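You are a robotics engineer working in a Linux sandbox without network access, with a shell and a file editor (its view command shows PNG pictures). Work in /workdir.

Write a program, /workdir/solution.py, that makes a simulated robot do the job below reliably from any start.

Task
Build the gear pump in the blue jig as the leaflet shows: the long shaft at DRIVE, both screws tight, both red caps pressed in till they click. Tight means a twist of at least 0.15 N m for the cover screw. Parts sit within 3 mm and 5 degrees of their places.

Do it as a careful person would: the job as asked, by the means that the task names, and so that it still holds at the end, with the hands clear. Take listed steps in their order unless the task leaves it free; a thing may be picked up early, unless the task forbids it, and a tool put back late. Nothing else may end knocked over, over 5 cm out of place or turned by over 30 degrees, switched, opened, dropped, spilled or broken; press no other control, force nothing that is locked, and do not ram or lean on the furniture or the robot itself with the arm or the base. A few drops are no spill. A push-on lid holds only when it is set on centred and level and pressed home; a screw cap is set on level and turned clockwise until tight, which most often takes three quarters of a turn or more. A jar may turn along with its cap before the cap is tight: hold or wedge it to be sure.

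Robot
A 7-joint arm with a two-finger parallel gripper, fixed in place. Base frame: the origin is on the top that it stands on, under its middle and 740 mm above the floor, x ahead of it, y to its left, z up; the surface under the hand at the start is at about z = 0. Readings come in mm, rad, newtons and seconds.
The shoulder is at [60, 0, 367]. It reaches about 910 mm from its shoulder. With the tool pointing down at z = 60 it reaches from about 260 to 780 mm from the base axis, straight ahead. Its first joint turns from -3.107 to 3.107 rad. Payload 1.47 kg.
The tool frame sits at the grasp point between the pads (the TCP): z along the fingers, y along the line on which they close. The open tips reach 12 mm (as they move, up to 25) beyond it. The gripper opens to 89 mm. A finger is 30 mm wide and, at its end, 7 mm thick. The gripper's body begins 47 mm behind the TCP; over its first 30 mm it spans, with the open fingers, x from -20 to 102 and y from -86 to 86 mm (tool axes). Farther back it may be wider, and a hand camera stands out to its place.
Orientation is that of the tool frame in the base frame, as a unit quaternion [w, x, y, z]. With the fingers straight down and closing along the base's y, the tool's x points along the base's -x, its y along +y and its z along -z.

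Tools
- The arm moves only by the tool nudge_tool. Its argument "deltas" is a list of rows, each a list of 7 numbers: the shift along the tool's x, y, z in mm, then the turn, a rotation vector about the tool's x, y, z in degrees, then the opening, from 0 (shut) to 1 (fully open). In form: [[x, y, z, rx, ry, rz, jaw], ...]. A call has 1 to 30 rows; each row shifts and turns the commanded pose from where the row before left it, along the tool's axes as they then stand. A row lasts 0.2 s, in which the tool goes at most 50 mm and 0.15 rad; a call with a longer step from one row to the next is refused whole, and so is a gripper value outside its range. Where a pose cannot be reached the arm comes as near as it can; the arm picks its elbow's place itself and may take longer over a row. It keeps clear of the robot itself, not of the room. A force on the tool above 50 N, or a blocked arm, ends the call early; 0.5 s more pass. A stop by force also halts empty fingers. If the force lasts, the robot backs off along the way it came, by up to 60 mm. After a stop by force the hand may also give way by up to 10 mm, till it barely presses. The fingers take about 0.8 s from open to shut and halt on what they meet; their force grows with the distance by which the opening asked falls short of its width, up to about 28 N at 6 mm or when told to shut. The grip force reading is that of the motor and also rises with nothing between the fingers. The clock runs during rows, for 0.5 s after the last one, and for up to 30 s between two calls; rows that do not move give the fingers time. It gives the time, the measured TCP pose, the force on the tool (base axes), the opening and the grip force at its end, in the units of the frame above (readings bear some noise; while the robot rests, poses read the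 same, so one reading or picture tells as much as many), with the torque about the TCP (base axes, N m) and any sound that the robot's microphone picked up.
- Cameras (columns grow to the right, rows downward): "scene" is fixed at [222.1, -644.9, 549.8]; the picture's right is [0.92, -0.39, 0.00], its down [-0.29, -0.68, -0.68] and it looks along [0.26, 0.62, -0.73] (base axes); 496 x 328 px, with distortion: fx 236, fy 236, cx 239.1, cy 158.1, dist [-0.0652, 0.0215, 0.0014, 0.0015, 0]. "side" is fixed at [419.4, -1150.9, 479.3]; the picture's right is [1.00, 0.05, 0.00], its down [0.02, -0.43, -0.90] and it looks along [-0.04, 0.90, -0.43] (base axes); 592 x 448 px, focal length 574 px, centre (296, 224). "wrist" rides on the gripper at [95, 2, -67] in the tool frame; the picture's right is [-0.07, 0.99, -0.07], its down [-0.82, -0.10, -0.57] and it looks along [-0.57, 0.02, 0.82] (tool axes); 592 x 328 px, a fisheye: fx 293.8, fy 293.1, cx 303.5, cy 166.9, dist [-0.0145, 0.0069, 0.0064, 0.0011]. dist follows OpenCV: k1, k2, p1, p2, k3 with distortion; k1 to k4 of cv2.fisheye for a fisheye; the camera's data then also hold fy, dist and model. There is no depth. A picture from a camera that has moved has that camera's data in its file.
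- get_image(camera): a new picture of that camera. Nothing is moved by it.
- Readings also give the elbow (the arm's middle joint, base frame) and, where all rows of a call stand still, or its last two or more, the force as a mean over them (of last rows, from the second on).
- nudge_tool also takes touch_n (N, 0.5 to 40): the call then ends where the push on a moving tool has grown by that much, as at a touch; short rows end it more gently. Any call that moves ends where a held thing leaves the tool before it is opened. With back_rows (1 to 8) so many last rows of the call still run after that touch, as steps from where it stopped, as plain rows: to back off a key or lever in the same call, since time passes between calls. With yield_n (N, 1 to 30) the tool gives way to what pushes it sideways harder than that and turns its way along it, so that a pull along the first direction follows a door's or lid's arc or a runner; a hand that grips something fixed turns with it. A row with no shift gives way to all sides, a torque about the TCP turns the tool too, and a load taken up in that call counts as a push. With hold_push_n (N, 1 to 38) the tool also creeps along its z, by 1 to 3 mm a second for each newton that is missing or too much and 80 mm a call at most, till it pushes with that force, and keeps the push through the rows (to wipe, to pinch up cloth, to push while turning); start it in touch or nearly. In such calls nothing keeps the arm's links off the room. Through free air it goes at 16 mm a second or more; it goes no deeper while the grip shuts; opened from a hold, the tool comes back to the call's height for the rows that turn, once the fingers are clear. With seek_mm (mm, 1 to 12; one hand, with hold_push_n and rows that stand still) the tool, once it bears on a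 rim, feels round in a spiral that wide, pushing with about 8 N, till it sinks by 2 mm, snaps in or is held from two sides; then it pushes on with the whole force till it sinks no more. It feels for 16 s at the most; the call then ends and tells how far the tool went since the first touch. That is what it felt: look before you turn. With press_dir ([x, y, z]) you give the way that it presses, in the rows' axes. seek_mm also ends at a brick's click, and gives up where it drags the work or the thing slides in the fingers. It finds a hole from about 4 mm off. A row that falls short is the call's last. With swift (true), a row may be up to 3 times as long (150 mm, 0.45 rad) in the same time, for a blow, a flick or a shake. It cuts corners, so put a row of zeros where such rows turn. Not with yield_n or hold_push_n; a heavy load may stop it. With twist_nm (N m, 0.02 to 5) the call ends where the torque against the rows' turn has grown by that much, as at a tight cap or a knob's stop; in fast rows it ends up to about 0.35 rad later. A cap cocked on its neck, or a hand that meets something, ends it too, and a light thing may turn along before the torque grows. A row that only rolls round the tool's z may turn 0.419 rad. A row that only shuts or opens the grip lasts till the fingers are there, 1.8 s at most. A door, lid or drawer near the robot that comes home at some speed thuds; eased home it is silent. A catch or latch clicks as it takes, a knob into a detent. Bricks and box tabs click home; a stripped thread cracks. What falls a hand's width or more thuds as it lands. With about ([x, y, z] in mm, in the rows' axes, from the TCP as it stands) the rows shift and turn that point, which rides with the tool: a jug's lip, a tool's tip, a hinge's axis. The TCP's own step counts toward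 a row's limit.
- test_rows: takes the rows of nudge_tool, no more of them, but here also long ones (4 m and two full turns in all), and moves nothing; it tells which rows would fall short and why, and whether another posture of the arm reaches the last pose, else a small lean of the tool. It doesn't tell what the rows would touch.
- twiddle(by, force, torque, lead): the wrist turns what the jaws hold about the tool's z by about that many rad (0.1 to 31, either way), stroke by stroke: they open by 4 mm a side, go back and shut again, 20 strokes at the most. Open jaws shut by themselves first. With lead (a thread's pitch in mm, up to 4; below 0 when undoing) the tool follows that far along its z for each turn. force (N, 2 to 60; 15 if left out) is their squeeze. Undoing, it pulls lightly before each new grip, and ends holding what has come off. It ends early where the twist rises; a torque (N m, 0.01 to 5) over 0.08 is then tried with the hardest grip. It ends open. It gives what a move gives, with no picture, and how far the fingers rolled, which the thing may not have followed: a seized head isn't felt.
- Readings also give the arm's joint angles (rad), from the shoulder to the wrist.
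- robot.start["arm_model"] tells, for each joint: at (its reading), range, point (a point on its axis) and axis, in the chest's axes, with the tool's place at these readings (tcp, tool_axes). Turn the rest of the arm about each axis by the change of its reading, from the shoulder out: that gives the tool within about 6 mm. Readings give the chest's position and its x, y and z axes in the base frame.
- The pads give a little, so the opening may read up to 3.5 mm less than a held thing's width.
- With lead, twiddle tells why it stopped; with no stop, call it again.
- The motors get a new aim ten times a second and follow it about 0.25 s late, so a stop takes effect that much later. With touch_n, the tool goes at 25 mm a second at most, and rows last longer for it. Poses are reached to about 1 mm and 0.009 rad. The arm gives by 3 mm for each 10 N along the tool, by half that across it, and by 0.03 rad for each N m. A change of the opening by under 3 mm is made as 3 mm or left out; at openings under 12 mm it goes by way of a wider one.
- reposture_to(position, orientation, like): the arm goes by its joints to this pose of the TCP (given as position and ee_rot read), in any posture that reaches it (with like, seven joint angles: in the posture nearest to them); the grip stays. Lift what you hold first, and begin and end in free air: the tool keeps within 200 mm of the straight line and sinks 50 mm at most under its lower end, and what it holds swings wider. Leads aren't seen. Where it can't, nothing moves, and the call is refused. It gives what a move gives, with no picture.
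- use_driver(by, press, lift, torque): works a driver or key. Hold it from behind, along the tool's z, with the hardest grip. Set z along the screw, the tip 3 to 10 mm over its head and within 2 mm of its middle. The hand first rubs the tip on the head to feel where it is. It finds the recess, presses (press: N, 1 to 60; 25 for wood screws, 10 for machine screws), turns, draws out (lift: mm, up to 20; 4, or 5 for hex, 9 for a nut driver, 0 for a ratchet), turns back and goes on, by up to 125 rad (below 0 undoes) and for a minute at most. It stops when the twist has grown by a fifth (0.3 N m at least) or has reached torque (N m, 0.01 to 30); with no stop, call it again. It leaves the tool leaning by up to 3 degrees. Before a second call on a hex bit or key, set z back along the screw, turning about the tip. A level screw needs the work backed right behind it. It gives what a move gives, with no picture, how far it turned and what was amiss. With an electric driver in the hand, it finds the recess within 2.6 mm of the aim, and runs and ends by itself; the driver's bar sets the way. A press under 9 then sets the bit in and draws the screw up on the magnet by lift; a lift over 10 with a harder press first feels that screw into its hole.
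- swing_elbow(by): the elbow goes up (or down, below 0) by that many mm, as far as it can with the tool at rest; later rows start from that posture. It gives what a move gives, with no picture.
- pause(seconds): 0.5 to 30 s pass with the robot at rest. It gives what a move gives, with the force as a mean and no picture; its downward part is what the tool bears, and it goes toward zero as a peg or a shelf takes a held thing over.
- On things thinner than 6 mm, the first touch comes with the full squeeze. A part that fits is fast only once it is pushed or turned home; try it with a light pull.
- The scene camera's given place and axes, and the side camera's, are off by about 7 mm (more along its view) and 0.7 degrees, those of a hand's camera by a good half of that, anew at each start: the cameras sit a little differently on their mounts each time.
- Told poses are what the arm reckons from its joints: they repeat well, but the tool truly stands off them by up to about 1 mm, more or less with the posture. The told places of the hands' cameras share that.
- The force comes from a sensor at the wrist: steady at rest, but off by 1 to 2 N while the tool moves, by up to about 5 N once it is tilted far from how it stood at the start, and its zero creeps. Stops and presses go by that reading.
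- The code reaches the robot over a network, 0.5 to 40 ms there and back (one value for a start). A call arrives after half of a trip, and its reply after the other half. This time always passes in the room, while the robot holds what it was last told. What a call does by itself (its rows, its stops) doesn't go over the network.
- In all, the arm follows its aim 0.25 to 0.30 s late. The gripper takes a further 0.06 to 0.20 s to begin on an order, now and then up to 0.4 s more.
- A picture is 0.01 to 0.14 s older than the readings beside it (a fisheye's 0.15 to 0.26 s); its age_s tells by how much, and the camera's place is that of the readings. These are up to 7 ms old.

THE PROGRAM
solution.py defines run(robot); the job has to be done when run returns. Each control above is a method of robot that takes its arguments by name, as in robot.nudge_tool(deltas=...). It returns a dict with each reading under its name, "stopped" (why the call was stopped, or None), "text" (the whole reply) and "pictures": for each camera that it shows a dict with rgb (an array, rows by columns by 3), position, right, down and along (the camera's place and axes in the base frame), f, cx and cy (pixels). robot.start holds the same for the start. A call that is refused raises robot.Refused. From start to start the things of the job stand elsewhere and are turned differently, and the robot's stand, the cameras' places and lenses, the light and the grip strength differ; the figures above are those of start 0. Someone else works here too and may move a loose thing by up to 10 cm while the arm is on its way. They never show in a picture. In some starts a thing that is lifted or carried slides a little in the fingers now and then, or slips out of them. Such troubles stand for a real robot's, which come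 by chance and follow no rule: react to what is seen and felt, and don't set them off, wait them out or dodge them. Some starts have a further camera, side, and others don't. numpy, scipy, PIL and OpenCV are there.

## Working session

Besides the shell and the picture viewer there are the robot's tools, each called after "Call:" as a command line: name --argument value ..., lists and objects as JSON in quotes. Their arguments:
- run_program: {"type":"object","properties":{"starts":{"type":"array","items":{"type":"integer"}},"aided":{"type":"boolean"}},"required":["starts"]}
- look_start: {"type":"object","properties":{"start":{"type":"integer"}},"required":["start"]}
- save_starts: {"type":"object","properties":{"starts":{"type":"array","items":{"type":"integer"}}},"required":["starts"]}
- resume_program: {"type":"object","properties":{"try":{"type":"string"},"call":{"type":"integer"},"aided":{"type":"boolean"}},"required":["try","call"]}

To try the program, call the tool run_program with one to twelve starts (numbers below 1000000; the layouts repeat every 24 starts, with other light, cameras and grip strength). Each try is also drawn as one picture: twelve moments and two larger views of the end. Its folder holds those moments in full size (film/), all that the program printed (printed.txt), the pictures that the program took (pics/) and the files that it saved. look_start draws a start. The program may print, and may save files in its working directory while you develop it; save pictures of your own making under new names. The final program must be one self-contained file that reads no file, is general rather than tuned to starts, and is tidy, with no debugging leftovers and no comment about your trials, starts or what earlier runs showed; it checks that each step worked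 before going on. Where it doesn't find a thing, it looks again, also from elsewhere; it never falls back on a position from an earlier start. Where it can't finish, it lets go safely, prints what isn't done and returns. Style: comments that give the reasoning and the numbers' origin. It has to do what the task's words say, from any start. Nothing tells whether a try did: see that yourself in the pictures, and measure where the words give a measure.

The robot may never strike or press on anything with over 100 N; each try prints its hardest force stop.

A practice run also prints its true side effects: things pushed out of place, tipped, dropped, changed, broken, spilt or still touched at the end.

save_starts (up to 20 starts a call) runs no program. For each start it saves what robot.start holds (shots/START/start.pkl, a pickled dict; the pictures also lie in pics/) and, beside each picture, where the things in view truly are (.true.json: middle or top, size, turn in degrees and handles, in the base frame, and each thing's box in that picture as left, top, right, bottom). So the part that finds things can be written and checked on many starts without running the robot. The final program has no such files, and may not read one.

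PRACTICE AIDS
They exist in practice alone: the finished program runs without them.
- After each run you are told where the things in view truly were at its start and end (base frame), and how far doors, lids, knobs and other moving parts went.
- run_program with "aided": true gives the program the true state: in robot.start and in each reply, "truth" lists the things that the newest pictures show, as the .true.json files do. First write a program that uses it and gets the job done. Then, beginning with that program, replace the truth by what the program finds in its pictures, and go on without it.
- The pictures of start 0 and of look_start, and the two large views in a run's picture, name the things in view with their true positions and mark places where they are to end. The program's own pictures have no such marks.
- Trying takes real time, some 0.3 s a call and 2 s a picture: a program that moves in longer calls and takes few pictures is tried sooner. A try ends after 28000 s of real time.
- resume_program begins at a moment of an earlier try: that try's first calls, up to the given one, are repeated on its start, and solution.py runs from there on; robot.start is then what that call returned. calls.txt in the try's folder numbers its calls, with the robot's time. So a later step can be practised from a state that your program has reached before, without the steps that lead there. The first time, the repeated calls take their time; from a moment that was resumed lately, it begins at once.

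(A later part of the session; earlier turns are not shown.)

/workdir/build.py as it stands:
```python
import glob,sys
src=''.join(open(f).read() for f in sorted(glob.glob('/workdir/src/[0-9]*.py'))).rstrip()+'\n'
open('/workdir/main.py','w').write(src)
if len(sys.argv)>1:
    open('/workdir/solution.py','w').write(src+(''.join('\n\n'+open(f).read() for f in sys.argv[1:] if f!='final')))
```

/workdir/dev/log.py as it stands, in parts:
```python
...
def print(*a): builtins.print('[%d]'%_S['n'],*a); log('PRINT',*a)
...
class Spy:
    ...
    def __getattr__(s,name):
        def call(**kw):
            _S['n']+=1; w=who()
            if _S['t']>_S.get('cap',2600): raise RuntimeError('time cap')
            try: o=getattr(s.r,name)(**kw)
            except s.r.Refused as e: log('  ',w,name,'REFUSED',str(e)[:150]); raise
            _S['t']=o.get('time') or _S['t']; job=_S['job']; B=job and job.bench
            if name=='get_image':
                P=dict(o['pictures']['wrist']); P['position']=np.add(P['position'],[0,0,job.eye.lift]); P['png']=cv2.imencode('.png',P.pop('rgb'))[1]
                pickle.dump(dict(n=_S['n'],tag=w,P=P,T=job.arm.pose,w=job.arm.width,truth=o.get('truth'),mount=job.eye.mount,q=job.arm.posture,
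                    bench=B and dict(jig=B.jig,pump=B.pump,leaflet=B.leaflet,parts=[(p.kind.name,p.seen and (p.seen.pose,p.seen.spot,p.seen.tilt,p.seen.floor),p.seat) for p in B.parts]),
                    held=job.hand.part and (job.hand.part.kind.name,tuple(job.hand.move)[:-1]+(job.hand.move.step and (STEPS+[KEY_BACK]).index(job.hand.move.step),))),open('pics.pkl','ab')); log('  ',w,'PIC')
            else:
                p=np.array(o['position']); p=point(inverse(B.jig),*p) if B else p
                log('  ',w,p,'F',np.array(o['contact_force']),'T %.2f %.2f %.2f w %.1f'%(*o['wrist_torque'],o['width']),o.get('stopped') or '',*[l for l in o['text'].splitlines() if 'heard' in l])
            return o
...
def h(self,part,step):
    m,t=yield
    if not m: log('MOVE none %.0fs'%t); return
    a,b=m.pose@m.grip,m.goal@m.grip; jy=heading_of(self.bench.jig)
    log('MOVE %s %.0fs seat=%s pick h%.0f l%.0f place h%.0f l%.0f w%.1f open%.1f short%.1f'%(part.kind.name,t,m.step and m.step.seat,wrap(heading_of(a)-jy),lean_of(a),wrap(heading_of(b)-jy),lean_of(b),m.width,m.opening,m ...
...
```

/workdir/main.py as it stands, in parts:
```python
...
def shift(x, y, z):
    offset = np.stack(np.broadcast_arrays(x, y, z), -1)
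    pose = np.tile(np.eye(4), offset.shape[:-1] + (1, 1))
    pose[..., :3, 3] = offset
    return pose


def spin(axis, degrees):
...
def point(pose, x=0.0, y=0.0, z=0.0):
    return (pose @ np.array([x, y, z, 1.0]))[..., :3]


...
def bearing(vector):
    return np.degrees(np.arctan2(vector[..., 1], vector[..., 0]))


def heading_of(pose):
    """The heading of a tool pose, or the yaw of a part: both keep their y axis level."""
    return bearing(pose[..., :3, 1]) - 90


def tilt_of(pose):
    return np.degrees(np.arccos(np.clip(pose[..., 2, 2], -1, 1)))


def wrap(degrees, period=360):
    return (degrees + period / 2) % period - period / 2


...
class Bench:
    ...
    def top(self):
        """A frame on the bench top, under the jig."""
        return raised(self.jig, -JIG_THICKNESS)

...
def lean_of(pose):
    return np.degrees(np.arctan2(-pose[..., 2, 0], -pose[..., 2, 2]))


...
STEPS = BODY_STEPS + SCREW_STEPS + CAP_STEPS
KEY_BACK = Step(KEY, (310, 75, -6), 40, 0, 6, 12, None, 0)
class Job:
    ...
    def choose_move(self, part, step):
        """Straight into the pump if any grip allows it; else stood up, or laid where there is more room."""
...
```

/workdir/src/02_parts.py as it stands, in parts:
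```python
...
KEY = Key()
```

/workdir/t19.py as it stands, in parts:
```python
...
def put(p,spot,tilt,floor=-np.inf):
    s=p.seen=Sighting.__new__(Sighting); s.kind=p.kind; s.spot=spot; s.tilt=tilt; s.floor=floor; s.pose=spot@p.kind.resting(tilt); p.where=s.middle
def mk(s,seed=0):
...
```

```bash
cd /workdir && cat t19.py t43.py par && cat src/08_grips.py
```

```text
"""planner test on benches made from the truth; args: start[:seed]"""
from rl import *
import json,os
def truth(s):
    out={}
    for f in glob.glob('/workdir/shots/%d/pics/*.true.json'%s):
        d=json.load(open(f))
        for t in (d if isinstance(d,list) else d['things']): out[t['name'],tuple(t['centre'])]=t
    return list(out.values())
def put(p,spot,tilt,floor=-np.inf):
    s=p.seen=Sighting.__new__(Sighting); s.kind=p.kind; s.spot=spot; s.tilt=tilt; s.floor=floor; s.pose=spot@p.kind.resting(tilt); p.where=s.middle
def mk(s,seed=0):
    class R: pass
    r=R(); r.start=pickle.load(open('/workdir/shots/%d/start.pkl'%s,'rb')); job=Job(r); T=truth(s); rng=np.random.default_rng(seed*100+s)
    ds=[t for t in T if t['name']=='pump dowel' and t['tilt']<5]; yaw=ds[0]['yaw']; ds.sort(key=lambda t:np.dot(t['centre'],point(spin('z',yaw),1)))
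    jig=shift(*ds[0]['centre'])@spin('z',yaw)@shift(-159,20,-15); top=raised(jig,-10)
    L=[t for t in T if t['name']=='leaflet']; L=shift(*L[0]['centre'][:2],top[2,3])@spin('z',L[0]['yaw'])@shift(0,-94.5,0) if L else top@shift(60,215,0)
    B=job.eye.bench=Bench(jig,L); put(B.key,jig@shift(310,75,-6)@spin('z',90),0,jig[2,3]+40)
    for t in T:
        K=NAMES.get(t['name']); p=next((p for p in B.parts if p.kind is K and not p.seen),None)
        if not p: continue
        c=np.array(t['centre']); tilt=min(K.rests,key=lambda x:min(abs(x-t['tilt']),abs(180-x-t['tilt']) if K.reversible else 999))
        h=[h for h in B.holes(K) if np.linalg.norm((point(h[0])-c)[:2])<4]
        if h and tilt==0 or h and K is SCREW: put(p,h[0][0],0,h[0][1]); continue
        off={SCREW:107*rng.choice([-1,1]),CAP:180}.get(K,90*rng.choice([-1,1])) if tilt%180 else 0
        put(p,shift(*c[:2],top[2,3])@spin('z',t['yaw']+off),tilt)
    for p in B.parts[:-1]:
        if p.seen and p.seen.floor>-np.inf: continue
        base=p.seen.spot if p.seen else top@shift(150,-60,0); tilt=p.seen.tilt if p.seen else p.kind.rests[-1]
        if seed and len(p.kind.rests)>1 and rng.random()<.4 and p.kind is not BUSH: tilt=rng.choice(p.kind.rests)
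        room=B.room(p); old=p.seen
        for k in range(300):
            a=(40 if seed or not old else k/5); put(p,shift(*rng.uniform(-a,a,2),0)@base@spin('z',rng.uniform(-1,1)*(180 if seed else k*2)),tilt)
            pts=place(p.seen.pose,np.vstack([p.kind.skin,(p.kind.skin+p.kind.skin[::-1])/2])); pts[:,2]=top[2,3]+1
            if room.headroom(pts,4 if seed else 0)>0 and np.linalg.norm((p.where-job.arm.chain.shoulder)[:2])<825: break
        else: p.seen=old
    return job,B
def from_run(run):
    D=pics(run); d=next(d for d in D.values() if 'find/' in d['tag']); job=job_at(run,d); return job,job.bench
def trip(job,room,tool,w,least):
    arm=job.arm; goal=raised(tool,max(least,12-arm.headroom(room,tool,w))); q=arm.posture_for(room,tool,70)
    if q is None: q=arm.posture_for(room,goal)
    else:
        q,ok=arm.chain.follow(goal,q); q=q[0]
        if not ok[0]: print("   hover short",untwist(inverse(arm.chain.forward(q)[0][0])@goal).round(1),q.round(2))
    if q is None: raise NoWay('hover unreachable')
    job.last=(room,goal,q,w); arm.route(room,goal,q,w); arm.pose,arm.posture=goal,q
def test(arg,verbose):
    job,B=from_run(arg) if '_' in arg else mk(*map(int,arg.split(':'))); jy=heading_of(B.jig); out=[]; t0=time.time(); JP=lambda p:point(inverse(B.jig),*p)[:2].round().astype(int)
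    for step in STEPS:
        ps=[p for p in B.parts if p.kind is step.kind and p.seen]
        if not ps: out.append(step.kind.name+' lost'); continue
        seq=''; first=None
        for k in range(7):
            part=min(ps,key=lambda p:p.seen.tilt>20); K=part.kind; T=tilt_of(part.seen.pose); room=B.room(part); first=first or '%s T%.0f%s a%.0f'%(K.name,T,JP(part.seen.middle),wrap(bearing(part.seen.pose[:3,2])-jy))
            try:
                m=job.choose_move(part,step)
                if not m:
                    a,b=Planner(job.arm,room).rake(part.seen,B.top); seq+='R'
                    rod=place(part.seen.pose,[[0,0,5],[0,0,K.length-5]] if not isinstance(K,Slab) else [[-19,0,0],[19,0,0]])*[1,1,0]; c=[15*np.sign(lean_of(a)),0,tip_reach(0)]
                    zz=[0,0,part.seen.spot[2,3]+1.2]; rod=rod+zz; new=Planner(job.arm,room).shoved(rod,27 if isinstance(K,Slab) else K.sections[:,2].mean(),np.linspace(point(a,*c),point(b,*c),40)[None]*[1,1,0]+zz)[0,-1]
                    if verbose: print('   RAKE',K.name,'h%.0f l%.0f'%(wrap(heading_of(a)-jy),lean_of(a)),*place(inverse(B.jig),[point(a,*c),point(b,*c),*rod,*new])[:,:2].round())
                    M=shift(*new[0])@spin('z',bearing(new[1]-new[0])-bearing(rod[1]-rod[0]))@shift(*-rod[0]); put(part,M@part.seen.spot,part.seen.tilt); continue
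                a,b=m.pose@m.grip,m.goal@m.grip
                if verbose: print('   %s T%.0f seat=%s pick h%.0f l%.0f r%.2f place h%.0f l%.0f w%.0f open%.0f short%.0f'%(K.name,T,m.step and m.step.seat[:2],wrap(heading_of(a)-jy),lean_of(a),a[2,1],wrap(heading_of(b)-jy),lean_of(b),m.width,m.opening,m.short),JP(point(m.goal)) if not m.step else '')
                job.arm.load=np.zeros((0,3)); wo=job.hand.way_out(np.vstack([place(a,finger_points(m.opening)),place(m.pose,K.skin)])); trip(job,B.room(),wo@a,m.opening,25)
                job.arm.load=place(inverse(m.grip),K.skin); trip(job,room,b,m.width,m.step.mouth-m.step.seat[2]+10 if m.step else 15)
            except Setback as e:
                seq+='!!'+str(e)[:22]
                if verbose==2: return job,part,step
                break
            seq+='S' if m.step is step else 'P' if m.step else 'U' if tilt_of(m.goal)<40<T else 'L'
            if m.step is step: break
            tg=tilt_of(m.goal); mid=point(m.goal,z=K.length/2)
            if m.step: put(part,m.goal,0,m.goal[2,3]+7)
            elif tg<40: put(part,shift(*mid[:2],B.top[2,3])@spin('z',heading_of(m.goal)),0)
            else: put(part,shift(*mid[:2],B.top[2,3])@spin('z',bearing(m.goal[:3,2])),min(K.rests,key=lambda x:abs(x-tg)+99*(x==115)) if not(K.reversible and tg>100) else tg)
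        else: seq+='!!loop'
        if len(seq)>2: out.append(first+' '+seq)
        part.seen=None; part.seat=shift(*step.seat)@spin('z',np.random.uniform(0,36)*(K is DRIVE_GEAR))
        if step is SCREW_STEPS[-1]:
            P=Planner(job.arm,B.room(B.key)); m=P.move(B.key.seen,job.seat_goals(KEY_BACK))
            if not m: out.append('!!key'); continue
            st=[P.stroke(point(B.pump,*s.spot),m.grip,18)[1] for s in SCREW_STEPS]
            if min(st)<240: out.append('strokes %s'%st)
    print(arg,'%.0fs'%(time.time()-t0),'; '.join(out),flush=True)
if __name__=='__main__':
    for a in sys.argv[1:]:
        try: test(a,len(sys.argv)==2)
        except Exception as e:
            import traceback; print(a,traceback.format_exc()[-400:])
"""hard places: args kind x y yaw tilt"""
from t19 import *
np.set_printoptions(precision=0, suppress=True, linewidth=200)
def trial(s,K,x,y,yaw,tilt,verbose=False):
    job,B=mk(s); jy=heading_of(B.jig); i=next(i for i,st in enumerate(STEPS) if st.kind is K); step=STEPS[i]
    for st in STEPS[:i]:
        p=next(p for p in B.parts if p.kind is st.kind and p.seat is None); p.seen=None; p.seat=shift(*st.seat)
    part=next(p for p in B.parts if p.kind is K); put(part,B.top@shift(x,y,0)@spin('z',yaw),tilt); seq=''
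    room=B.room(part); pts=place(part.seen.pose,np.vstack([K.skin,(K.skin+K.skin[::-1])/2])); pts[:,2]=B.top[2,3]+1
    if room.headroom(pts,0)<0: return None
    for k in range(6):
        try:
            m=job.choose_move(part,step)
            if m: return seq+'M'
            a,b=Planner(job.arm,room).rake(part.seen,B.top); seq+='R'
        except Setback as e: return seq+'!!'
        zz=[0,0,part.seen.spot[2,3]+1.2]; c=[15*np.sign(lean_of(a)),0,tip_reach(0)]
        rod=place(part.seen.pose,[[0,0,5],[0,0,K.length-5]] if not isinstance(K,Slab) else [[-19,0,0],[19,0,0]])*[1,1,0]+zz
        new=Planner(job.arm,room).shoved(rod,27 if isinstance(K,Slab) else K.sections[:,2].mean(),np.linspace(point(a,*c),point(b,*c),40)[None]*[1,1,0]+zz)[0,-1]
        if verbose: print('   RAKE',K.name,'h%.0f l%.0f r%.1f'%(wrap(heading_of(a)-jy),lean_of(a),a[2,1]),*place(inverse(B.jig),[point(a,*c),point(b,*c),*rod,*new])[:,:2].round())
        M=shift(*new[0])@spin('z',bearing(new[1]-new[0])-bearing(rod[1]-rod[0]))@shift(*-rod[0]); put(part,M@part.seen.spot,part.seen.tilt)
    return seq+'!!loop'
if __name__=='__main__':
    for a in ((17,SCREW,228.2,-77,168,85.5),(17,SCREW,220.4,-79.4,173,85.5),(17,SCREW,200,-81,177,85.5),(17,SCREW,200,-81,3,85.5),(17,SCREW,220,-42,183,85.5),(14,SCREW,383,53,70,85.5),(1,IDLER_GEAR,266,-58,42,90)):
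        t=time.time(); print(a[0],a[2:],trial(*a,True),'%.0fs'%(time.time()-t))
#!/bin/bash
# par script args... : splits the args over two processes
s=$1; shift; a=(); b=(); i=0
for x in "$@"; do if (( i++ % 2 )); then b+=($x); else a+=($x); fi; done
export OMP_NUM_THREADS=1 OPENBLAS_NUM_THREADS=1
python3 $s "${a[@]}" > v/o1.txt 2>&1 & python3 $s "${b[@]}" > v/o2.txt 2>&1; wait; cat v/o1.txt v/o2.txt
# ---------------------------------------------------------------------------------------------
# Choosing grips
# ---------------------------------------------------------------------------------------------
# A grip is the tool's pose in the part's frame. Costs are rough marks for risk; only their order
# matters.

LEANS = (-92, 38)       # beyond these the wrist or the camera comes down onto the bench
RELEASE = 7             # the jaws let go by opening this much wider than the part

Hold = namedtuple("Hold", "width grips costs fit_to_insert")
# Short is how far above its goal a part may be let go; step is the one whose seat the goal is, if any.
Goals = namedtuple("Goals", "poses costs short step")
Move = namedtuple("Move", "pose grip width opening goal short step")


def lean_of(pose):
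    return np.degrees(np.arctan2(-pose[..., 2, 0], -pose[..., 2, 2]))


def on_pad(grips, width, points, rim=-1.0):
    """Which points of the part lie within the fingers' outline, grown by the rim. Pads are inset by 1 mm."""
    local = place(inverse(grips), points)
    depth = tip_reach(width) - local[..., 2]
    return (np.abs(local[..., 0]) < 15 + min(rim, 2.5 * rim)) & (depth > -rim) & (depth < 35)


def slab_holds(kind):
    """Across the width, with the fingers' lowest corner at a height above the underside."""
    along, lean, height = combinations((0, 8, -8, 15, -15, 22, -22, 29, -29), range(-49, 36, 7), (1.5, 4, 8, 12))
    grips = (shift(along, 0, height + 15 * np.abs(np.sin(np.radians(lean)))) @ facing(0, lean)
             @ shift(0, 0, -tip_reach(54)))
    flank = block((-36, 36), (0, 0), (1, kind.length - 1), 2)
    touched = on_pad(grips, 54, flank)
    count = touched.sum(1) + 1e-9
    costs = 80 / count + np.abs(touched @ flank[:, 0] / count) / 6 + (height < 2)
    return [Hold(54, grips[count > 20], costs[count > 20], True)]


@functools.lru_cache
def flank_holds(kind, lying):
    """Across a round section, at any angle to the axis. A standing part is taken no lower than at its widest."""
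    holds = []
    lowest = 0 if lying else kind.sections[:, 2].argmax()
    for low, high, radius in kind.sections[:1] if kind is KEY else kind.sections[lowest:]:
        anchors = np.arange(high - 7, low + 5, -12) if high - low > 20 else [(low + high) / 2]
        widest = 154 if lying else 49
        anchor, lean, aside, depth = combinations(anchors, range(-widest, widest + 1, 7), range(-12, 13, 2), range(-3, 12))
        width = 2 * radius
        grips = shift(0, 0, anchor) @ facing(0, lean) @ shift(-aside, 0, depth - tip_reach(width))
        # The pads must reach past the widest line: by 1.5 mm, or on a gear to the next teeth. More is better.
        line = block((0, 0), (0, 0), (low + 0.7, high - 0.7), 0.5)
        covered = np.array([on_pad(grips, width, line + [past, 0, 0]) & on_pad(grips, width, line - [past, 0, 0])
                            for past in (5 if radius > 12 else 1.5) + np.arange(4)])
        touched, contact = covered[0], covered.mean((0, 2)) * (high - low - 1.4) + 1e-9
        good = (place(inverse(grips), kind.skin)[..., 2] > -35).all(1)      # clear of the gripper's body
        for start, end, wider in kind.sections[kind.sections[:, 2] > radius]:
            out = np.sqrt(wider ** 2 - radius ** 2)
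            good &= ~on_pad(grips, width, block((-out, out), (0, 0), (start, end), 3), 1 + wider / 6).any(1)
        off_centre = np.abs((place(inverse(grips), line)[..., 0] * touched).sum(1)) / (touched.sum(1) + 1e-9)
        firm = good & (touched.mean(1) * (high - low - 1.4) > 4.4)
        holds.append(Hold(width, grips[firm], (14 / contact + off_centre / 10)[firm], high == kind.length or kind is KEY))
        # A pinch with the pads' corners is enough to bring a light part to where it lies better.
        pinched = on_pad(grips, width, line).mean(1) * (high - low - 1.4)
        slight = good & ~firm & (pinched > 2)
        if lying and kind in (DOWEL, SCREW, CAP):
            holds.append(Hold(width, grips[slight], 6 + 14 / pinched[slight], False))
    return holds


def end_holds(kind, tilt):
    """A part that lies flat, by its two ends. The pads must come down to within a millimetre of its axis."""
    lean, aside, depth = combinations(range(-63, 36, 7), range(-13, 14), range(10))
    level = shift(0, 0, kind.length / 2) @ spin("y", -tilt)
    grips = level @ facing([[90], [-90]], lean) @ shift(-aside, 0, depth - tip_reach(kind.length))
    good = on_pad(grips, kind.length, level[:3, 2] + [[0, 0, 0], [0, 0, kind.length]]).all(-1)
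    costs = 2 + 3 / (depth + 0.5) + 4 / (15 - np.abs(aside))
    return [Hold(kind.length, grips[good], np.tile(costs, (2, 1))[good], False)]


def handle_holds():
    """The standing key, its handle in the middle of the pads. Far from the shoulder the hand has to lean."""
    lean = np.arange(-24, 25, 2)
    return [Hold(18, shift(0, 0, Key.HANDLE) @ facing(90, lean) @ shift(0, 0, -5), np.abs(lean) / 10, True)]


def holds_for(kind, tilt):
    if isinstance(kind, Slab):
        return slab_holds(kind)
    if kind is KEY:
        return flank_holds(kind, True) if tilt > 20 else handle_holds()
    return flank_holds(kind, tilt > 20) + (end_holds(kind, tilt) if abs(tilt - 90) < 8 else [])


class Planner:
    """Finds poses for the hand that clear the room and that the arm can take."""
    PLAYS = {5: 0, 3.5: 0.5, 2.5: 1.5, 1.6: 3.5}    # room on either side of a finger, and its cost

    def __init__(self, arm, room):
        self.arm, self.room = arm, room
        # Fingers keep 1.5 mm over things, but only 0.7 over the bench top, which they can feel for.
        self.low = HeightMap(room.table - 0.8, room.obstacles, under=38)
        self.reached = {}

    def awkwardness(self, tools):
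        shoulder = self.arm.chain.shoulder
        turn = wrap(heading_of(tools) - bearing(shoulder - point(tools)) - self.arm.favour)
        lean = lean_of(tools)
        wrist = point(tools, z=-WRIST_LENGTH) - shoulder
        cramp = np.maximum(0, 260 - np.linalg.norm(wrist[..., :2], axis=-1))
        strain = np.maximum(0, np.linalg.norm(wrist, axis=-1) + 15 - WRIST_REACH)
        # Within 25 mm and 30 degrees of a grip that failed, a pose is shunned; after two failures it is barred.
        snagged = sum((np.linalg.norm(point(tools) - point(snag), axis=-1) < 25)
                      * ramp((tools * snag)[..., :3, :3].sum((-2, -1)), 2.73, 2.95) for snag in self.arm.snags)
        allowed = (lean > LEANS[0]) & (lean < LEANS[1]) & (snagged < 1.5) & self.arm.within_reach(tools)
        costs = np.abs(turn) / 150 + np.abs(lean) / 30 + cramp / 60 + strain / 15 + 3 * snagged
        return np.where(allowed, costs, np.inf)

    def reaches(self, tool, roughly=False):
        """Whether the arm can work there. To save time a no also holds for poses close by, and roughly so does a yes."""
        key = tuple(np.round(np.r_[point(tool) / 40, tool[:3, :3].ravel() * 20]))
        if key not in self.reached or (self.reached[key] and not roughly):
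            self.reached[key] = self.arm.posture_for(self.room, tool, Arm.LIFT) is not None
        return self.reached[key]

    def finger_room(self, tools, opening, play):
        return self.low.headroom(place(tools, finger_points(opening)), play) - 1.5

    def body_room(self, tools, opening, play=5):
        return self.room.headroom(place(tools, body_points(opening)), play + 3) - play - 1

    def picks(self, seen, goals):
        """Ways to take the part that clear the room, the best first: (number, pose, grip, width, opening)."""
        kind, tilt = seen.kind, tilt_of(seen.pose)
        holds = holds_for(kind, tilt)
        poses = [seen.pose]
        if kind.reversible and tilt > 20:
            poses.append(seen.pose @ shift(0, 0, kind.length) @ spin("x", 180))
        families, rows = [], []
        for pose, (number, hold) in itertools.product(poses, enumerate(holds)):
            if 20 < tilt < 160:
                # A round flank can also be taken with the hand tipped sideways, away from something tall.
                sideways = (0, 11, -11) if hold.width < 19 else (0,)
                rolls = bearing(-pose[2, :3]) + sum(combinations((0, 180), sideways))
            else:
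                rolls = range(0, 360, 180 if isinstance(kind, (Slab, Key)) else 9)
            for roll in rolls if hold.fit_to_insert or not goals.step else []:
                tools = pose @ spin("z", roll) @ hold.grips
                lean = lean_of(goals.poses[0] @ spin("z", roll) @ hold.grips)
                tipped = np.abs(tools[:, 2, 1])
                costs = hold.costs + 1.2 * self.awkwardness(tools) + np.abs(lean) / 60 + 12 * tipped
                usable = np.isfinite(costs) & (tipped < 0.2) & (lean > LEANS[0]) & (lean < LEANS[1])
                tips = rectangle(-15, 15, -hold.width / 2 - 8, hold.width / 2 + 8, tip_reach(hold.width))
                usable = np.flatnonzero(usable & (self.low.headroom(place(tools, tips), 1.6) > 1.4))
                for play, extra in self.PLAYS.items():
                    rows.append(np.float32([costs[usable] + extra, np.full(len(usable), len(families)), usable]).T)
                    families.append((pose, roll, number, play))
        rows = np.vstack(rows)
        rows = rows[np.argsort(rows[:, 0])[:150000], 1:].astype(int)
        for first in range(0, len(rows), 800):
            chunk = rows[first:first + 800]
            found = {}
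            for family in np.unique(chunk[:, 0]):
                pose, roll, number, play = families[family]
                width = holds[number].width
                opening = max(width + 2 * play, 12.5)       # narrower openings go by way of wider ones
                ranks = np.flatnonzero(chunk[:, 0] == family)
                grips = spin("z", roll) @ holds[number].grips[chunk[ranks, 1]]
                for room in (lambda tools: self.finger_room(tools, opening, play),
                             lambda tools: self.finger_room(tools, width, play),
                             lambda tools: self.body_room(tools, opening, play)):
                    clear = room(pose @ grips) >= 0
                    ranks, grips = ranks[clear], grips[clear]
                # Only on the idler, whose teeth must mesh, does it matter from which side it is taken.
                side = roll % Gear.period if kind is IDLER_GEAR else 0
                found.update({rank: ((number, chunk[rank, 1], side), pose, grip, width, opening)
                              for rank, grip in zip(ranks, grips)})
            yield from (found[rank] for rank in sorted(found))

    def placing(self, grip, width, goals):
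        """The best of the goals for this grip and how far above it the fingers must stop, or None."""
        tools = goals.poses @ grip
        costs = goals.costs + self.awkwardness(tools)
        usable = np.flatnonzero(np.isfinite(costs))
        usable = usable[self.finger_room(tools[usable], width, 1.6) >= -goals.short]
        options = []
        for play, extra in self.PLAYS.items() if len(usable) else []:
            short = -np.min([np.zeros(len(usable)), self.body_room(tools[usable], width + RELEASE, play)]
                            + [self.finger_room(tools[usable], width + wider, play) for wider in (0, RELEASE)], 0)
            options += [(costs[k] + extra + gap / 4, k, gap) for k, gap in zip(usable, short) if gap <= goals.short]
        return next(((goals.poses[k], gap) for _, k, gap in sorted(options) if self.reaches(raised(tools[k], gap))), None)

    def move(self, seen, goals):
        """The best way to take the part and bring it to one of the goals, or None."""
        hopeless = set()
        for number, pose, grip, width, opening in self.picks(seen, goals):
            if number not in hopeless and self.reaches(pose @ grip, roughly=True):
                placing = self.placing(grip, width, goals)
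                if not placing:
                    hopeless.add(number)
                elif self.reaches(pose @ grip):
                    return Move(pose, grip, width, opening, *placing, goals.step)
        return None

    def touch(self, target):
        """A pose in which the shut fingertips rest on the target point."""
        heading, aside = combinations(range(0, 360, 10), (0, 4, -4, 8, -8))
        tools = shift(*target) @ facing(heading) @ shift(aside, 0, -tip_reach(0))
        options = [(self.awkwardness(tools[k]) + abs(aside[k]) / 4 + extra, k) for play, extra in self.PLAYS.items()
                   for k in np.flatnonzero((self.finger_room(tools, 0, play) > -2) & (self.body_room(tools, 0) > 0))]
        for _, k in sorted(options):
            if self.reaches(tools[k]):
                return tools[k]
        raise NoWay("the fingers cannot get at the part")

    def stroke(self, head, grip, width):
        """The widest clockwise stroke of the key in a screw's head: the key's first yaw, and the angle."""
        yaws = np.arange(0, 360, 15)
        handiest = yaws[np.argsort(self.awkwardness(shift(*head) @ spin("z", yaws) @ grip))[:13]]
        for angle, middle in itertools.product((240, 180, 120, 60), handiest):
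            first = middle + angle / 2 + 15
            tools = shift(*head) @ spin("z", first - np.arange(-10, angle + 41, 10)) @ grip
            posture = self.arm.posture_for(self.room, tools[0], 40) if self.body_room(tools, width).min() > 5 else None
            for tool in tools if posture is not None else []:
                posture, there = self.arm.chain.follow(tool, posture, 6)
                if not there[0] or self.room.headroom(self.arm.chain.forearm_points(posture), 0)[0] < 10:
                    posture = None
                    break
            if posture is not None:
                return first, angle
        raise NoWay("there is no room to turn the screw")

    def handiness(self, spots, frame):
        """A mark for places on the bench: room for the fingers and the hand, at an easy distance from the shoulder."""
        distance = np.linalg.norm(spots[..., :2] - self.arm.chain.shoulder[:2], axis=-1)
        merit = -np.maximum(0, np.abs(distance - 430) - 70) / 4 - np.maximum(0, distance - WRIST_REACH)
        # The bench ends 225 mm before the jig, and round parts roll.
        merit -= 3 * np.maximum(0, -130 - (spots - point(frame)) @ frame[:3, 1])
        return merit + sum(np.minimum(self.room.space(spots, frame[2, 3] + height), enough)
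                           for height, enough in ((1, 75), (90, 100)))

    def free_spots(self, frame, count=3):
        """The handiest places near the jig."""
        spots = place(frame, block((-260, 420), (-170, 170), (0, 0), 10))
        merit = self.handiness(spots, frame) - np.linalg.norm(spots - point(frame), axis=1) / 30
        for _ in range(count):
            best = spots[merit.argmax()]
            merit[np.linalg.norm(spots - best, axis=1) < 70] = -np.inf
            yield best

    def rake(self, seen, frame):
        """A stroke of the shut fingers' corner that shoves the part to a handier place: its first and last pose.

        In plan the part is taken as a rod that drags on its two ends, and the corner as a 14 mm disc.
        """
        kind = seen.kind
        if isinstance(kind, Slab):
            rod, radius = [[-19, 0, 0], [19, 0, 0]], 27
        else:
            rod, radius = [[0, 0, 5], [0, 0, kind.length - 5]], kind.sections[:, 2].mean()
        rod = place(seen.pose, rod) * [1, 1, 0] + [0, 0, seen.spot[2, 3] + 1.2]
        way, aside = combinations(heading_of(frame) + np.arange(0, 360, 10), np.linspace(-1, 1, 9) * (np.linalg.norm(rod[1] - rod[0]) / 2 + 2))
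        run_up = np.linalg.norm(rod[1] - rod[0]) / 2 + radius + 25
        paths = place(shift(*rod.mean(0)) @ spin("z", way) @ shift(0, aside, 0), block((-run_up, 80), (0, 0), (0, 0), 3))
        rods = self.shoved(rod, radius, paths)
        gains = (self.handiness(rods, frame) - self.handiness(rod, frame)).mean(-1)
        moved = np.abs(rods - rod).max((2, 3)) > 0.01
        middles = rods[:, :, :1] + np.linspace(0, 1, 5)[:, None] * (rods[:, :, 1:] - rods[:, :, :1])
        unhindered = self.low.headroom(middles, round(radius - 2)) > 0
        crowded = Planner(self.arm, HeightMap(self.room.table, self.room.obstacles + kind.obstacles(seen.pose)))
        options = []
        promising = np.argsort(-(gains * np.cumprod(unhindered | ~moved, 1)).max(1))[:90]
        # The fingers land as close before the part as they can.
        before = np.maximum(0, moved[promising].argmax(1)[:, None] - [2, 4, 7])
        for turn, lean, tip in itertools.product(range(-108, 109, 18), (-12, -25, -40, -55, 15, 30), (0, 17, -17, 32, -32)):
            hand = (spin("z", bearing(self.arm.chain.shoulder - rod[0]) + turn) @ spin("x", tip) @ facing(0, lean)
                    @ shift(-15 * np.sign(lean), 0, -tip_reach(0)))
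            hand = raised(hand, -place(hand, finger_points(0))[:, 2].min())
            tools = shift(*np.moveaxis(paths[promising[:, None], before], -1, 0)) @ hand
            lands = self.arm.within_reach(tools)
            lands[lands] = crowded.finger_room(tools[lands], 0, 2.5) > 0
            lands[lands] = self.body_room(tools[lands], 0, 2.5) > 0
            for rank in np.flatnonzero(lands.any(1))[:12]:
                k, first = promising[rank], before[rank, lands[rank].argmax()]
                tools = shift(*paths[k, first:].T) @ hand
                clear = (self.finger_room(tools, 0, 2.5) > 0) & (self.body_room(tools, 0, 2.5) > 0)
                won = gains[k, first:] * np.cumprod(clear & self.arm.within_reach(tools) & (unhindered | ~moved)[k, first:])
                if won.max() > 2:
                    options.append((3 * self.awkwardness(tools[0]) + abs(tip) / 3 - won.max(), tools[0], tools[won.argmax()]))
        for _, start, stop in sorted(options, key=lambda option: option[0]):
            if self.reaches(start) and self.reaches(stop):
                return start, stop
        raise NoWay("the fingers can neither take the part nor shove it")

    def shoved(self, rod, radius, paths):
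        """Where the rod's two ends get to, step by step, as the fingers' corner goes along each path."""
        rods, length, history = np.tile(rod, (len(paths), 1, 1)), np.linalg.norm(rod[1] - rod[0]), []
        ahead, around = unit(paths[:, -1] - paths[:, 0]), circle(0, 0, 0, 2, 4)
        for fingers in np.swapaxes(paths, 0, 1):
            share = np.clip(((fingers - rods[:, 0]) * (rods[:, 1] - rods[:, 0])).sum(1) / (length ** 2 + 1e-9), 0, 1)
            weights = np.c_[1 - share, share][..., None]
            gap = (weights * rods).sum(1) - fingers
            # Within 37 degrees of head-on, the rod sticks to the fingers instead of glancing off.
            way = np.where((unit(gap) * ahead).sum(1, keepdims=True) > 0.8, ahead, unit(gap))
            push = way * np.maximum(0, radius + 7 - np.linalg.norm(gap, axis=1, keepdims=True))
            rods = rods + weights / (weights ** 2).sum(1, keepdims=True) * push[:, None]
            rods = rods.mean(1, keepdims=True) + unit(rods - rods[:, ::-1]) * length / 2
            # An end that meets a wall slides along it.
            space = self.room.space(rods[:, :, None] + around, rod[0, 2])
            rods = rods + unit(space @ around) * np.clip(radius - space.mean(2, keepdims=True), 0, 1.5)
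            history.append(rods)
        return np.stack(history, 1)
```

```bash
cd /workdir && cat src/07_looking.py
```

```text
# ---------------------------------------------------------------------------------------------
# Looking around
# ---------------------------------------------------------------------------------------------

class Eye:
    """Takes the wrist camera to where it can see, and keeps the bench up to date."""

    def __init__(self, arm):
        self.arm = arm
        self.mount = np.eye(4)      # the camera's true pose in the frame of its told one
        self.lift = 0               # and how much higher it then is than the pictures make it
        self.bench = None
        self.shut_view = View(arm.robot.start["pictures"]["wrist"])     # the last one with shut jaws
        self.camera = inverse(arm.pose) @ self.shut_view.told

    def picture(self):
        self.arm.run([self.arm.row()])      # a picture is up to 0.26 s old, so the arm must have been still
        picture = self.arm.robot.get_image(camera="wrist")["pictures"]["wrist"]
        picture = dict(picture, position=np.add(picture["position"], [0, 0, self.lift]))
        view = View(picture, self.mount, (self.arm.pose, self.arm.width))
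        if self.arm.width < 1:
            self.shut_view = view.copy()
        return self.bench.prepare(view) if self.bench else view

    def aims(self, target, distance, turn=0, lean=-15, roll=0, angle=22):
        """Tool poses that show the target, and how far each is from the one asked for.

        The turn counts from the heading toward the shoulder, which keeps the last joint mid-range.
        The target is seen at that angle from the tool's z; the fingertips come into view at 46.
        """
        turns, leans, rolls, extra = combinations(range(-180, 180, 30), range(-24, 37, 12), (-15, 0, 15),
                                                  (0, 25, 50, 80, 120, 170))
        ray = point(spin("y", -angle), z=1)
        poses = (shift(*target) @ facing(bearing(self.arm.chain.shoulder - target) + turn + turns)
                 @ spin("x", roll + rolls) @ spin("y", -lean - leans)
                 @ shift(*(-point(self.camera) - ray * (distance + extra)[:, None]).T))
        return poses, np.abs(turns) / 40 + np.abs(leans) / 9 + np.abs(rolls) / 9 + extra / 30

    def visit(self, room, poses, costs):
        """A picture from the cheapest of the poses that the arm can take, or None."""
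        order = np.argsort(costs)
        high = place(poses, finger_points(0))[..., 2].min(1) > room.unseen + Arm.MARGIN
        order = order[(np.isfinite(costs) & high & self.arm.within_reach(poses))[order]]
        for k in order[:600]:
            if self.arm.headroom(room, poses[k], 0) > Arm.MARGIN and self.arm.posture_for(room, poses[k]) is not None:
                try:
                    self.arm.travel(room, poses[k], 0)
                    return self.picture()
                except NoWay:
                    continue
        return None

    def look(self, room, target, *aim):
        return self.visit(room, *self.aims(target, *aim))

    def find_jig(self):
        """The jig's rough pose, and a picture of it from high above."""
        unknown = HeightMap(268, STAND)     # so far, anything may be as tall as the leaflet
        patches = [patch for picture in self.arm.robot.start["pictures"].values() for patch in blue_patches(View(picture))]
        targets = [point(pose) for _, pose in sorted(patches, key=lambda patch: patch[0])[:3]]
        targets += [point(spin("z", angle), 450) for angle in (0, -45, 45, -90, 90)]
        for target in targets:
            view = self.look(unknown, target, 400, 0, -20)
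            for misfit, pose in blue_patches(view) if view else []:
                marks = [mark_yellowness(view, pose @ spin("z", yaw)) for yaw in (0, 180)]
                if misfit < 0.45 and abs(marks[0] - marks[1]) > 0.4:
                    return pose @ spin("z", 180 * np.argmax(marks)), view
        raise CannotFinish("the jig was not found")

    def set_up(self):
        """Finds the jig, the leaflet and the parts."""
        self.bench, self.mount, self.lift = None, np.eye(4), 0
        jig, view = self.find_jig()
        views = [view]
        for x in (0, 200, -200):
            views += filter(None, [self.look(HeightMap(268, STAND), point(jig, x, 130), 420, 0, -25)])
            leaflet, score = find_leaflet(views, raised(jig, -JIG_THICKNESS))
            if score > 0.3:
                break
        else:
            raise CannotFinish("the leaflet was not found, so the arm cannot keep clear of it")
        # The jig's height is still open by a centimetre, and no part stands higher than 68 mm.
        room = HeightMap(80, Bench(raised(jig, 8), leaflet @ shift(0, -15, 8)).room().obstacles)
        aims = ((210, 100, -10, 0, 24), (230, 40, -32, 0, 16), (210, 0, -15, 12, 22), (210, -40, 8, 0, 26),
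                (210, -110, -15, 0, 20))
        close = list(filter(None, [self.look(room, point(jig), *aim) for aim in aims]))
        jig = self.calibrate(close, JigModel([]), raised(jig, np.array([-7, 0, 7])), (20, 14, 10))
        self.bench = Bench(jig, self.place_leaflet(views + close, jig))
        # The jig alone leaves its yaw open by a degree. The racks, seen from all over the bench, settle it.
        swept = self.sweep(*self.area, 0)
        jig = self.calibrate(close + swept, JigModel(RACKS), [jig], ())
        leaflet = self.place_leaflet(views + close, jig)
        self.lift = self.feel_jig(jig)
        self.bench = Bench(raised(jig, self.lift), raised(leaflet, self.lift))
        for view in swept:
            view.pose = raised(view.pose, self.lift)
        self.bench.recognise(swept, self.bench.parts, *self.area)

    def feel_jig(self, jig):
        """The pictures leave the jig's height open by 3 mm. Returns how much higher the fingertips find it."""
        arm, room = self.arm, self.bench.room()
        tool = Planner(arm, room).touch(point(jig))
        arm.travel(room, raised(tool, 80), 0)
        arm.move(raised(tool, 15), step=20)
        touched = arm.feel(raised(tool, -7), step=3)
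        error = arm.height - tool[2, 3]
        arm.move(raised(tool, 80))
        if not touched or abs(error) > 5:
            raise Setback("the jig was not felt where it was seen")
        return error

    def calibrate(self, views, model, guesses, reaches):
        """Returns the jig's pose and notes the camera's mount."""
        fits = [fit_edges(views, model, np.r_[point(jig), heading_of(jig), untwist(self.mount)],
                          [20, 20, 10, 5, 4, 4, 4, 0.6, 0.6, 0.6], reaches + (7, 4, 3, 2, 1.5)) for jig in guesses]
        values, share = max(fits, key=lambda fit: fit[1])
        if share < 0.65:        # a true fit finds nine tenths of the edges, a false one about half
            raise Setback("the pictures of the jig do not agree")
        self.mount = twist(values[4:])
        return model.poses(values, views[0])[0]

    def place_leaflet(self, views, jig):
        for view in views:
            view.pose = view.told @ self.mount
        return find_leaflet(views, raised(jig, -JIG_THICKNESS))[0]

    @property
    def area(self):
        """The patch of the bench that is searched for parts: its frame and its half sizes."""
        return self.bench.top @ shift(70, 0, 0), 420, 290

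    def shown(self, room, cameras, cells):
        """Which cells of the bench each camera pose would show steeply, with room for a whole part."""
        clear = cv2.erode(self.shut_view.clear, np.ones((45, 45)))
        shown = np.zeros((len(cameras), len(cells)), bool)
        for good, camera in zip(shown, cameras):
            rays = point(camera) - cells
            good[:] = (unit(rays)[:, 2] > 0.83) & (np.linalg.norm(rays, axis=1) < 400)
            good[good] = View.sample(clear, self.shut_view.project(cells[good], camera), cv2.INTER_NEAREST) > 0
            good[good] = ~room.hides(cells[good], point(camera))
        return shown

    def sweep(self, frame, half_x, half_y, turn):
        """Pictures of a patch of the bench, each from where it adds the most that has not been seen."""
        room = self.bench.room()
        safe = HeightMap(room.table + 70, room.obstacles)       # parts may stand anywhere
        cells = place(frame, block((-half_x + 25, half_x - 25), (-half_y + 25, half_y - 25), (8, 8), 22))
        cells = cells[room.above(cells, 5) > 0]
        poses, costs = [], []
        for target in place(frame, block((-half_x + 70, half_x - 70), (-half_y + 70, half_y - 70), (0, 0), 70)):
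            turns, leans = combinations(range(-180, 180, 45), (-28, -14, 0))
            hands = facing(bearing(self.arm.chain.shoulder - target) + turn + turns, leans)
            poses.append(shift(*target) @ hands @ shift(*-point(self.camera) - point(spin("y", -28), z=285)))
            costs.append(np.abs(turns) / 300)
        poses, costs = np.concatenate(poses), np.concatenate(costs)
        shown = self.shown(room, poses @ self.camera, cells)
        views, unseen = [], np.ones(len(cells), bool)
        for _ in range(16):
            gains = shown[:, unseen].sum(1)
            way = np.linalg.norm(point(poses) - point(self.arm.pose), axis=1) / 500
            view = self.visit(safe, poses, np.where(gains > 3, costs + way - np.log(gains + 1), np.inf))
            if view is None:
                break
            views.append(view)
            unseen &= ~self.shown(room, (self.arm.pose @ self.camera)[None], cells)[0]
        return views

    def loose_parts(self):
        return [part for part in self.bench.parts if part.seat is None]

    def survey(self, turn):
        """Finds all the loose parts anew."""
        self.bench.recognise(self.sweep(*self.area, turn), self.loose_parts(), *self.area)

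    def lost_parts(self):
        return [part for part in self.loose_parts() if not part.seen]

    def search_near(self, centre, views):
        """Looks for lost parts round a point: on the bench top, and on whatever they may have fallen onto."""
        bench, half = self.bench, 170
        frame = shift(*centre[:2], bench.top[2, 3])
        missed = [part for part in self.lost_parts() if part.is_near(centre)]
        for part in missed:
            part.where = None
        views = views + self.sweep(frame, half, half, 0)
        bench.recognise(views, self.lost_parts(), frame, half, half)
        for part in self.lost_parts():
            if part.kind in [other.kind for other in missed]:
                bench.recognise_on_ledges(views, part)

    def find(self, kind):
        """A loose part of this kind, just seen from close by, as are its neighbours."""
        bench, turns = self.bench, [0, 70, -70]
        holes = [point(spot, z=kind.length / 2) for spot, _ in bench.holes(kind)]
        parts = [part for part in self.loose_parts() if part.kind is kind]
        for _ in range(14):
            known = [part for part in parts if part.where is not None]
            if not known:
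                if holes:
                    parts[0].where = holes.pop()
                elif turns:
                    self.survey(turns.pop(0))
                continue
            # Of two alike, one on the pump goes first, then one that stands, unless it has already given trouble.
            target = min(known, key=lambda part: part.tries // 3 - 2 * part.is_near(point(bench.pump))
                         + 0.5 * bool(part.seen and part.seen.tilt > 20)
                         + np.linalg.norm(part.where - point(self.arm.pose)) / 3000)
            target.tries += 1
            centre = target.where
            near = [part for part in self.loose_parts() if part.is_near(centre)]
            views = self.close_views(centre + [0, 0, 5], bench.room(target))
            if not views:
                target.seen = target.where = None
                continue
            levels = defaultdict(list)
            for part in near:
                levels[round(part.seen.spot[2, 3] - bench.top[2, 3]) if part.seen and part.seen.floor == -np.inf else 0].append(part)
            for level, group in levels.items():
                bench.recognise(views, group, shift(*centre[:2], bench.top[2, 3] + level), 100, 100)
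            found = [part for part in near if part.kind is kind and part.seen and np.linalg.norm(part.where - centre) < 25]
            if any(not part.seen for part in near):
                self.search_near(centre, views)
            if found:
                return min(found, key=lambda part: np.linalg.norm(part.where - centre))
        raise CannotFinish(f"no {kind.name} was found")

    def inspect(self, part):
        """Looks down on the pump, notes how it now lies and tells whether the part shows in its seat."""
        bench, slab = self.bench, self.bench.top_slab()
        top = point(bench.pump @ slab.seat, z=slab.kind.length)
        turn = np.clip(wrap(heading_of(self.arm.pose) - bearing(self.arm.chain.shoulder - top)), -60, 60)
        view = self.look(bench.room(), top, 165, turn, -18)
        if not view:
            raise Setback("the camera cannot get over the pump")
        if not bench.find_pump([view]):
            if part is slab:
                return False
            raise Setback("the pump cannot be made out")
        if part is slab or part.kind in (DOWEL, SCREW):     # those two are better felt than seen
            return True
        spots = bench.pump @ shift(*point(part.seat)) @ spin("z", part.kind.yaws(0))
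        seen = max((Sighting([view.tinted(part.kind.material)], part.kind, spot, 0, top[2] - 2, (2, 1.5)) for spot in spots),
                   key=lambda seen: seen.quality)
        part.seat = shift(*point(part.seat)) @ spin("z", heading_of(inverse(bench.pump) @ seen.pose))
        return seen.quality > 0.25

    def close_views(self, target, room):
        """Two pictures from close by, some 35 degrees apart, so that heights show too."""
        views, turn = [], self.arm.favour
        for roll in (-17, 17):
            poses, costs = self.aims(target, 175, turn, -15, roll)
            eyes = point(poses @ self.camera)
            costs += 5 * room.hides(target + circle(0, 0, 2, 9, 6), eyes[:, None]).mean(1)
            for view in views:
                apart = np.degrees(np.arccos(np.clip(unit(eyes - target) @ unit(view.eye - target), -1, 1)))
                costs += np.maximum(0, 28 - apart) / 4
            views += filter(None, [self.visit(self.bench.room(), poses, costs)])
            turn = heading_of(self.arm.pose) - bearing(self.arm.chain.shoulder - target)
        return views
```

```bash
cd /workdir && cat > t44.py <<'EOF'
"""key standing on its handle / lying"""
from t19 import *
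np.set_printoptions(precision=0, suppress=True, linewidth=200)
def trial(s,x,y,yaw,tilt):
    job,B=mk(s); jy=heading_of(B.jig)
    for st in STEPS[:-2]:
        p=next(p for p in B.parts if p.kind is st.kind and p.seat is None); p.seen=None; p.seat=shift(*st.seat)
    part=B.key; put(part,B.top@shift(x,y,0)@spin('z',yaw),tilt); seq=''
    for k in range(4):
        t=time.time(); m=job.choose_move(part,KEY_BACK)
        if not m: return seq+' none %.0fs'%(time.time()-t)
        a,b=m.pose@m.grip,m.goal@m.grip
        seq+=' [pick h%.0f l%.0f z%.0f place h%.0f l%.0f w%.0f T%.0f %.0fs]'%(wrap(heading_of(a)-jy),lean_of(a),point(m.grip)[2],wrap(heading_of(b)-jy),lean_of(b),m.width,tilt_of(m.goal),time.time()-t)
        if m.step: return seq+' S'
        mid=point(m.goal,z=KEY.length/2); seq+=' handle dir z %.2f'%m.goal[2,1]
        put(part,shift(*mid[:2],B.top[2,3])@spin('z',bearing(m.goal[:3,2])),min(KEY.rests,key=lambda x:abs(x-tilt_of(m.goal))))
    return seq
print(KEY.rests, KEY.sections, KEY.length)
for a in ((17,83,-181,0,180),(17,83,-181,60,180),(17,100,-100,100,180),(14,60,-120,30,180),(1,-90,40,30,180)):
    print(a,trial(*a))
EOF
python3 build.py; python3 t44.py; grep -n "class Key" -A32 src/02_parts.py
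```

```text
(87, 180) [[  0.  88.   3.]
 [ 88.  98.   7.]
 [ 98. 116.   9.]] 116.0
(17, 83, -181, 0, 180)  [pick h-180 l-75 z16 place h9 l15 w6 T90 6s] handle dir z 0.00 [pick h-171 l3 z71 place h-150 l-84 w6 T0 0s] S
(17, 83, -181, 60, 180)  [pick h-120 l26 z-2 place h144 l-64 w6 T90 2s] handle dir z 0.00 [pick h144 l3 z71 place h-150 l-84 w6 T0 0s] S
(17, 100, -100, 100, 180)  [pick h100 l-82 z20 place h-21 l8 w6 T90 3s] handle dir z 0.00 [pick h159 l3 z71 place h-150 l-84 w6 T0 0s] S
(14, 60, -120, 30, 180)  [pick h-150 l26 z-2 place h126 l-64 w6 T90 3s] handle dir z 0.00 [pick h126 l3 z71 place h160 l-84 w6 T0 0s] S
(1, -90, 40, 30, 180)  [pick h-150 l26 z-2 place h-90 l-64 w6 T90 2s] handle dir z 0.00 [pick h-90 l-4 z69 place h-150 l-91 w6 T0 0s] S
147:class Key(Turned):
148-    """The hex key: a shaft, a neck and, along its y, a 72 x 18 x 18 handle with all its edges bevelled."""
149-    period = 180
150-    HANDLE = 107        # the height of the handle's middle
151-    CORNERS = np.vstack([np.stack(combinations(*3 * [(-1, 1)]), -1) * half
152-                         for half in ((9, 30.7, 3.7), (3.7, 36, 3.7), (3.7, 30.7, 9))]) + [0, 0, HANDLE]
153-
154-    def __init__(self):
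155-        super().__init__("hex key", "yellow", [(0, 88, 3.1), (88, 98, 7), (98, 116, 9)], rests=(87, 180))
156-        self.skin = np.vstack([self.skin[:48], self.CORNERS])
157-
158-    def edges(self, eye, held=False):
159-        """The handle's outline and the end of the shaft."""
160-        rays = (self.CORNERS - eye) @ np.linalg.svd([eye - [0, 0, self.HANDLE]])[2].T
161-        hull = cv2.convexHull((rays[:, 1:] / rays[:, :1]).astype(np.float32), returnPoints=False)
162-        end, _, *flanks = self.section_edges(eye, False, 0, 44, self.sections[0, 2])
163-        return np.vstack([sides(self.CORNERS[hull.ravel()], 0.5, 2.5), end] + flanks)
164-
165-    def swatches(self, eye):
166-        return {self.material: block((0, 0), (-30, 30), (self.HANDLE, self.HANDLE), 8)}
167-
168-    def yaws(self, tilt):
169-        return super().yaws(tilt) if tilt else np.arange(0, self.period, 5.0)
170-
171-
172-DRIVE_X = -12.5         # where the drive shaft stands; the idler's is opposite
173-PORTS = ((0, -17.4), (0, 17.4))
174-BOSS_TOP = 17.6         # the shaft seal and the disc over the idler stand this high on the cover
175-
176-END_PLATE = Slab("end plate", "grey", 18, [(x, 0, 18, 9.4) for x in (DRIVE_X, -DRIVE_X)], period=180)
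177-HOUSING = Slab("housing", "green", 18, [(x, 0, 18, 15.7) for x in (DRIVE_X, -DRIVE_X)], period=180)
178-COVER = Slab("cover", "grey", 16, [(DRIVE_X, 0, BOSS_TOP, 8.9), (DRIVE_X, 0, BOSS_TOP, 6.2), (-DRIVE_X, 0, BOSS_TOP, 8.2)]
179-             + [(x, y, 16, 5.6) for x, y in PORTS], period=360)
```

```bash
cd /workdir && ls shots | tr '\n' ' '; sed -i "s/_S.get('cap',2600)/_S.get('cap',3400)/" dev/log.py; python3 build.py dev/log.py; time ./par t19.py 0 1 2 4 5 6 7 8 9 10 11 12 13 14 15 16 17 18 19 20 22 23
```

```text
0 1 10 1000 1001 11 12 13 14 15 16 17 18 19 2 20 22 23 24 25 26 27 28 29 30 31 4 48 5 51 6 7 8 9 0 6s 
2 17s 
5 9s 
7 6s 
9 7s idler gear T54[ 317 -118] a45 LUS
11 6s 
13 7s 
15 6s 
17 10s screw T86[228 -77] a165 RLS
19 6s 
22 7s cap T90[119   0] a-40 LPS
1 12s cap T90[140  29] a158 LPS
4 21s 
6 7s 
8 23s cap T90[115  51] a-26 LPS
10 7s 
12 8s screw T86[355  28] a9 RLS
14 8s 
16 7s 
18 17s 
20 6s 
23 7s 
real	2m4.653s
user	3m30.583s
sys	0m0.794s
```

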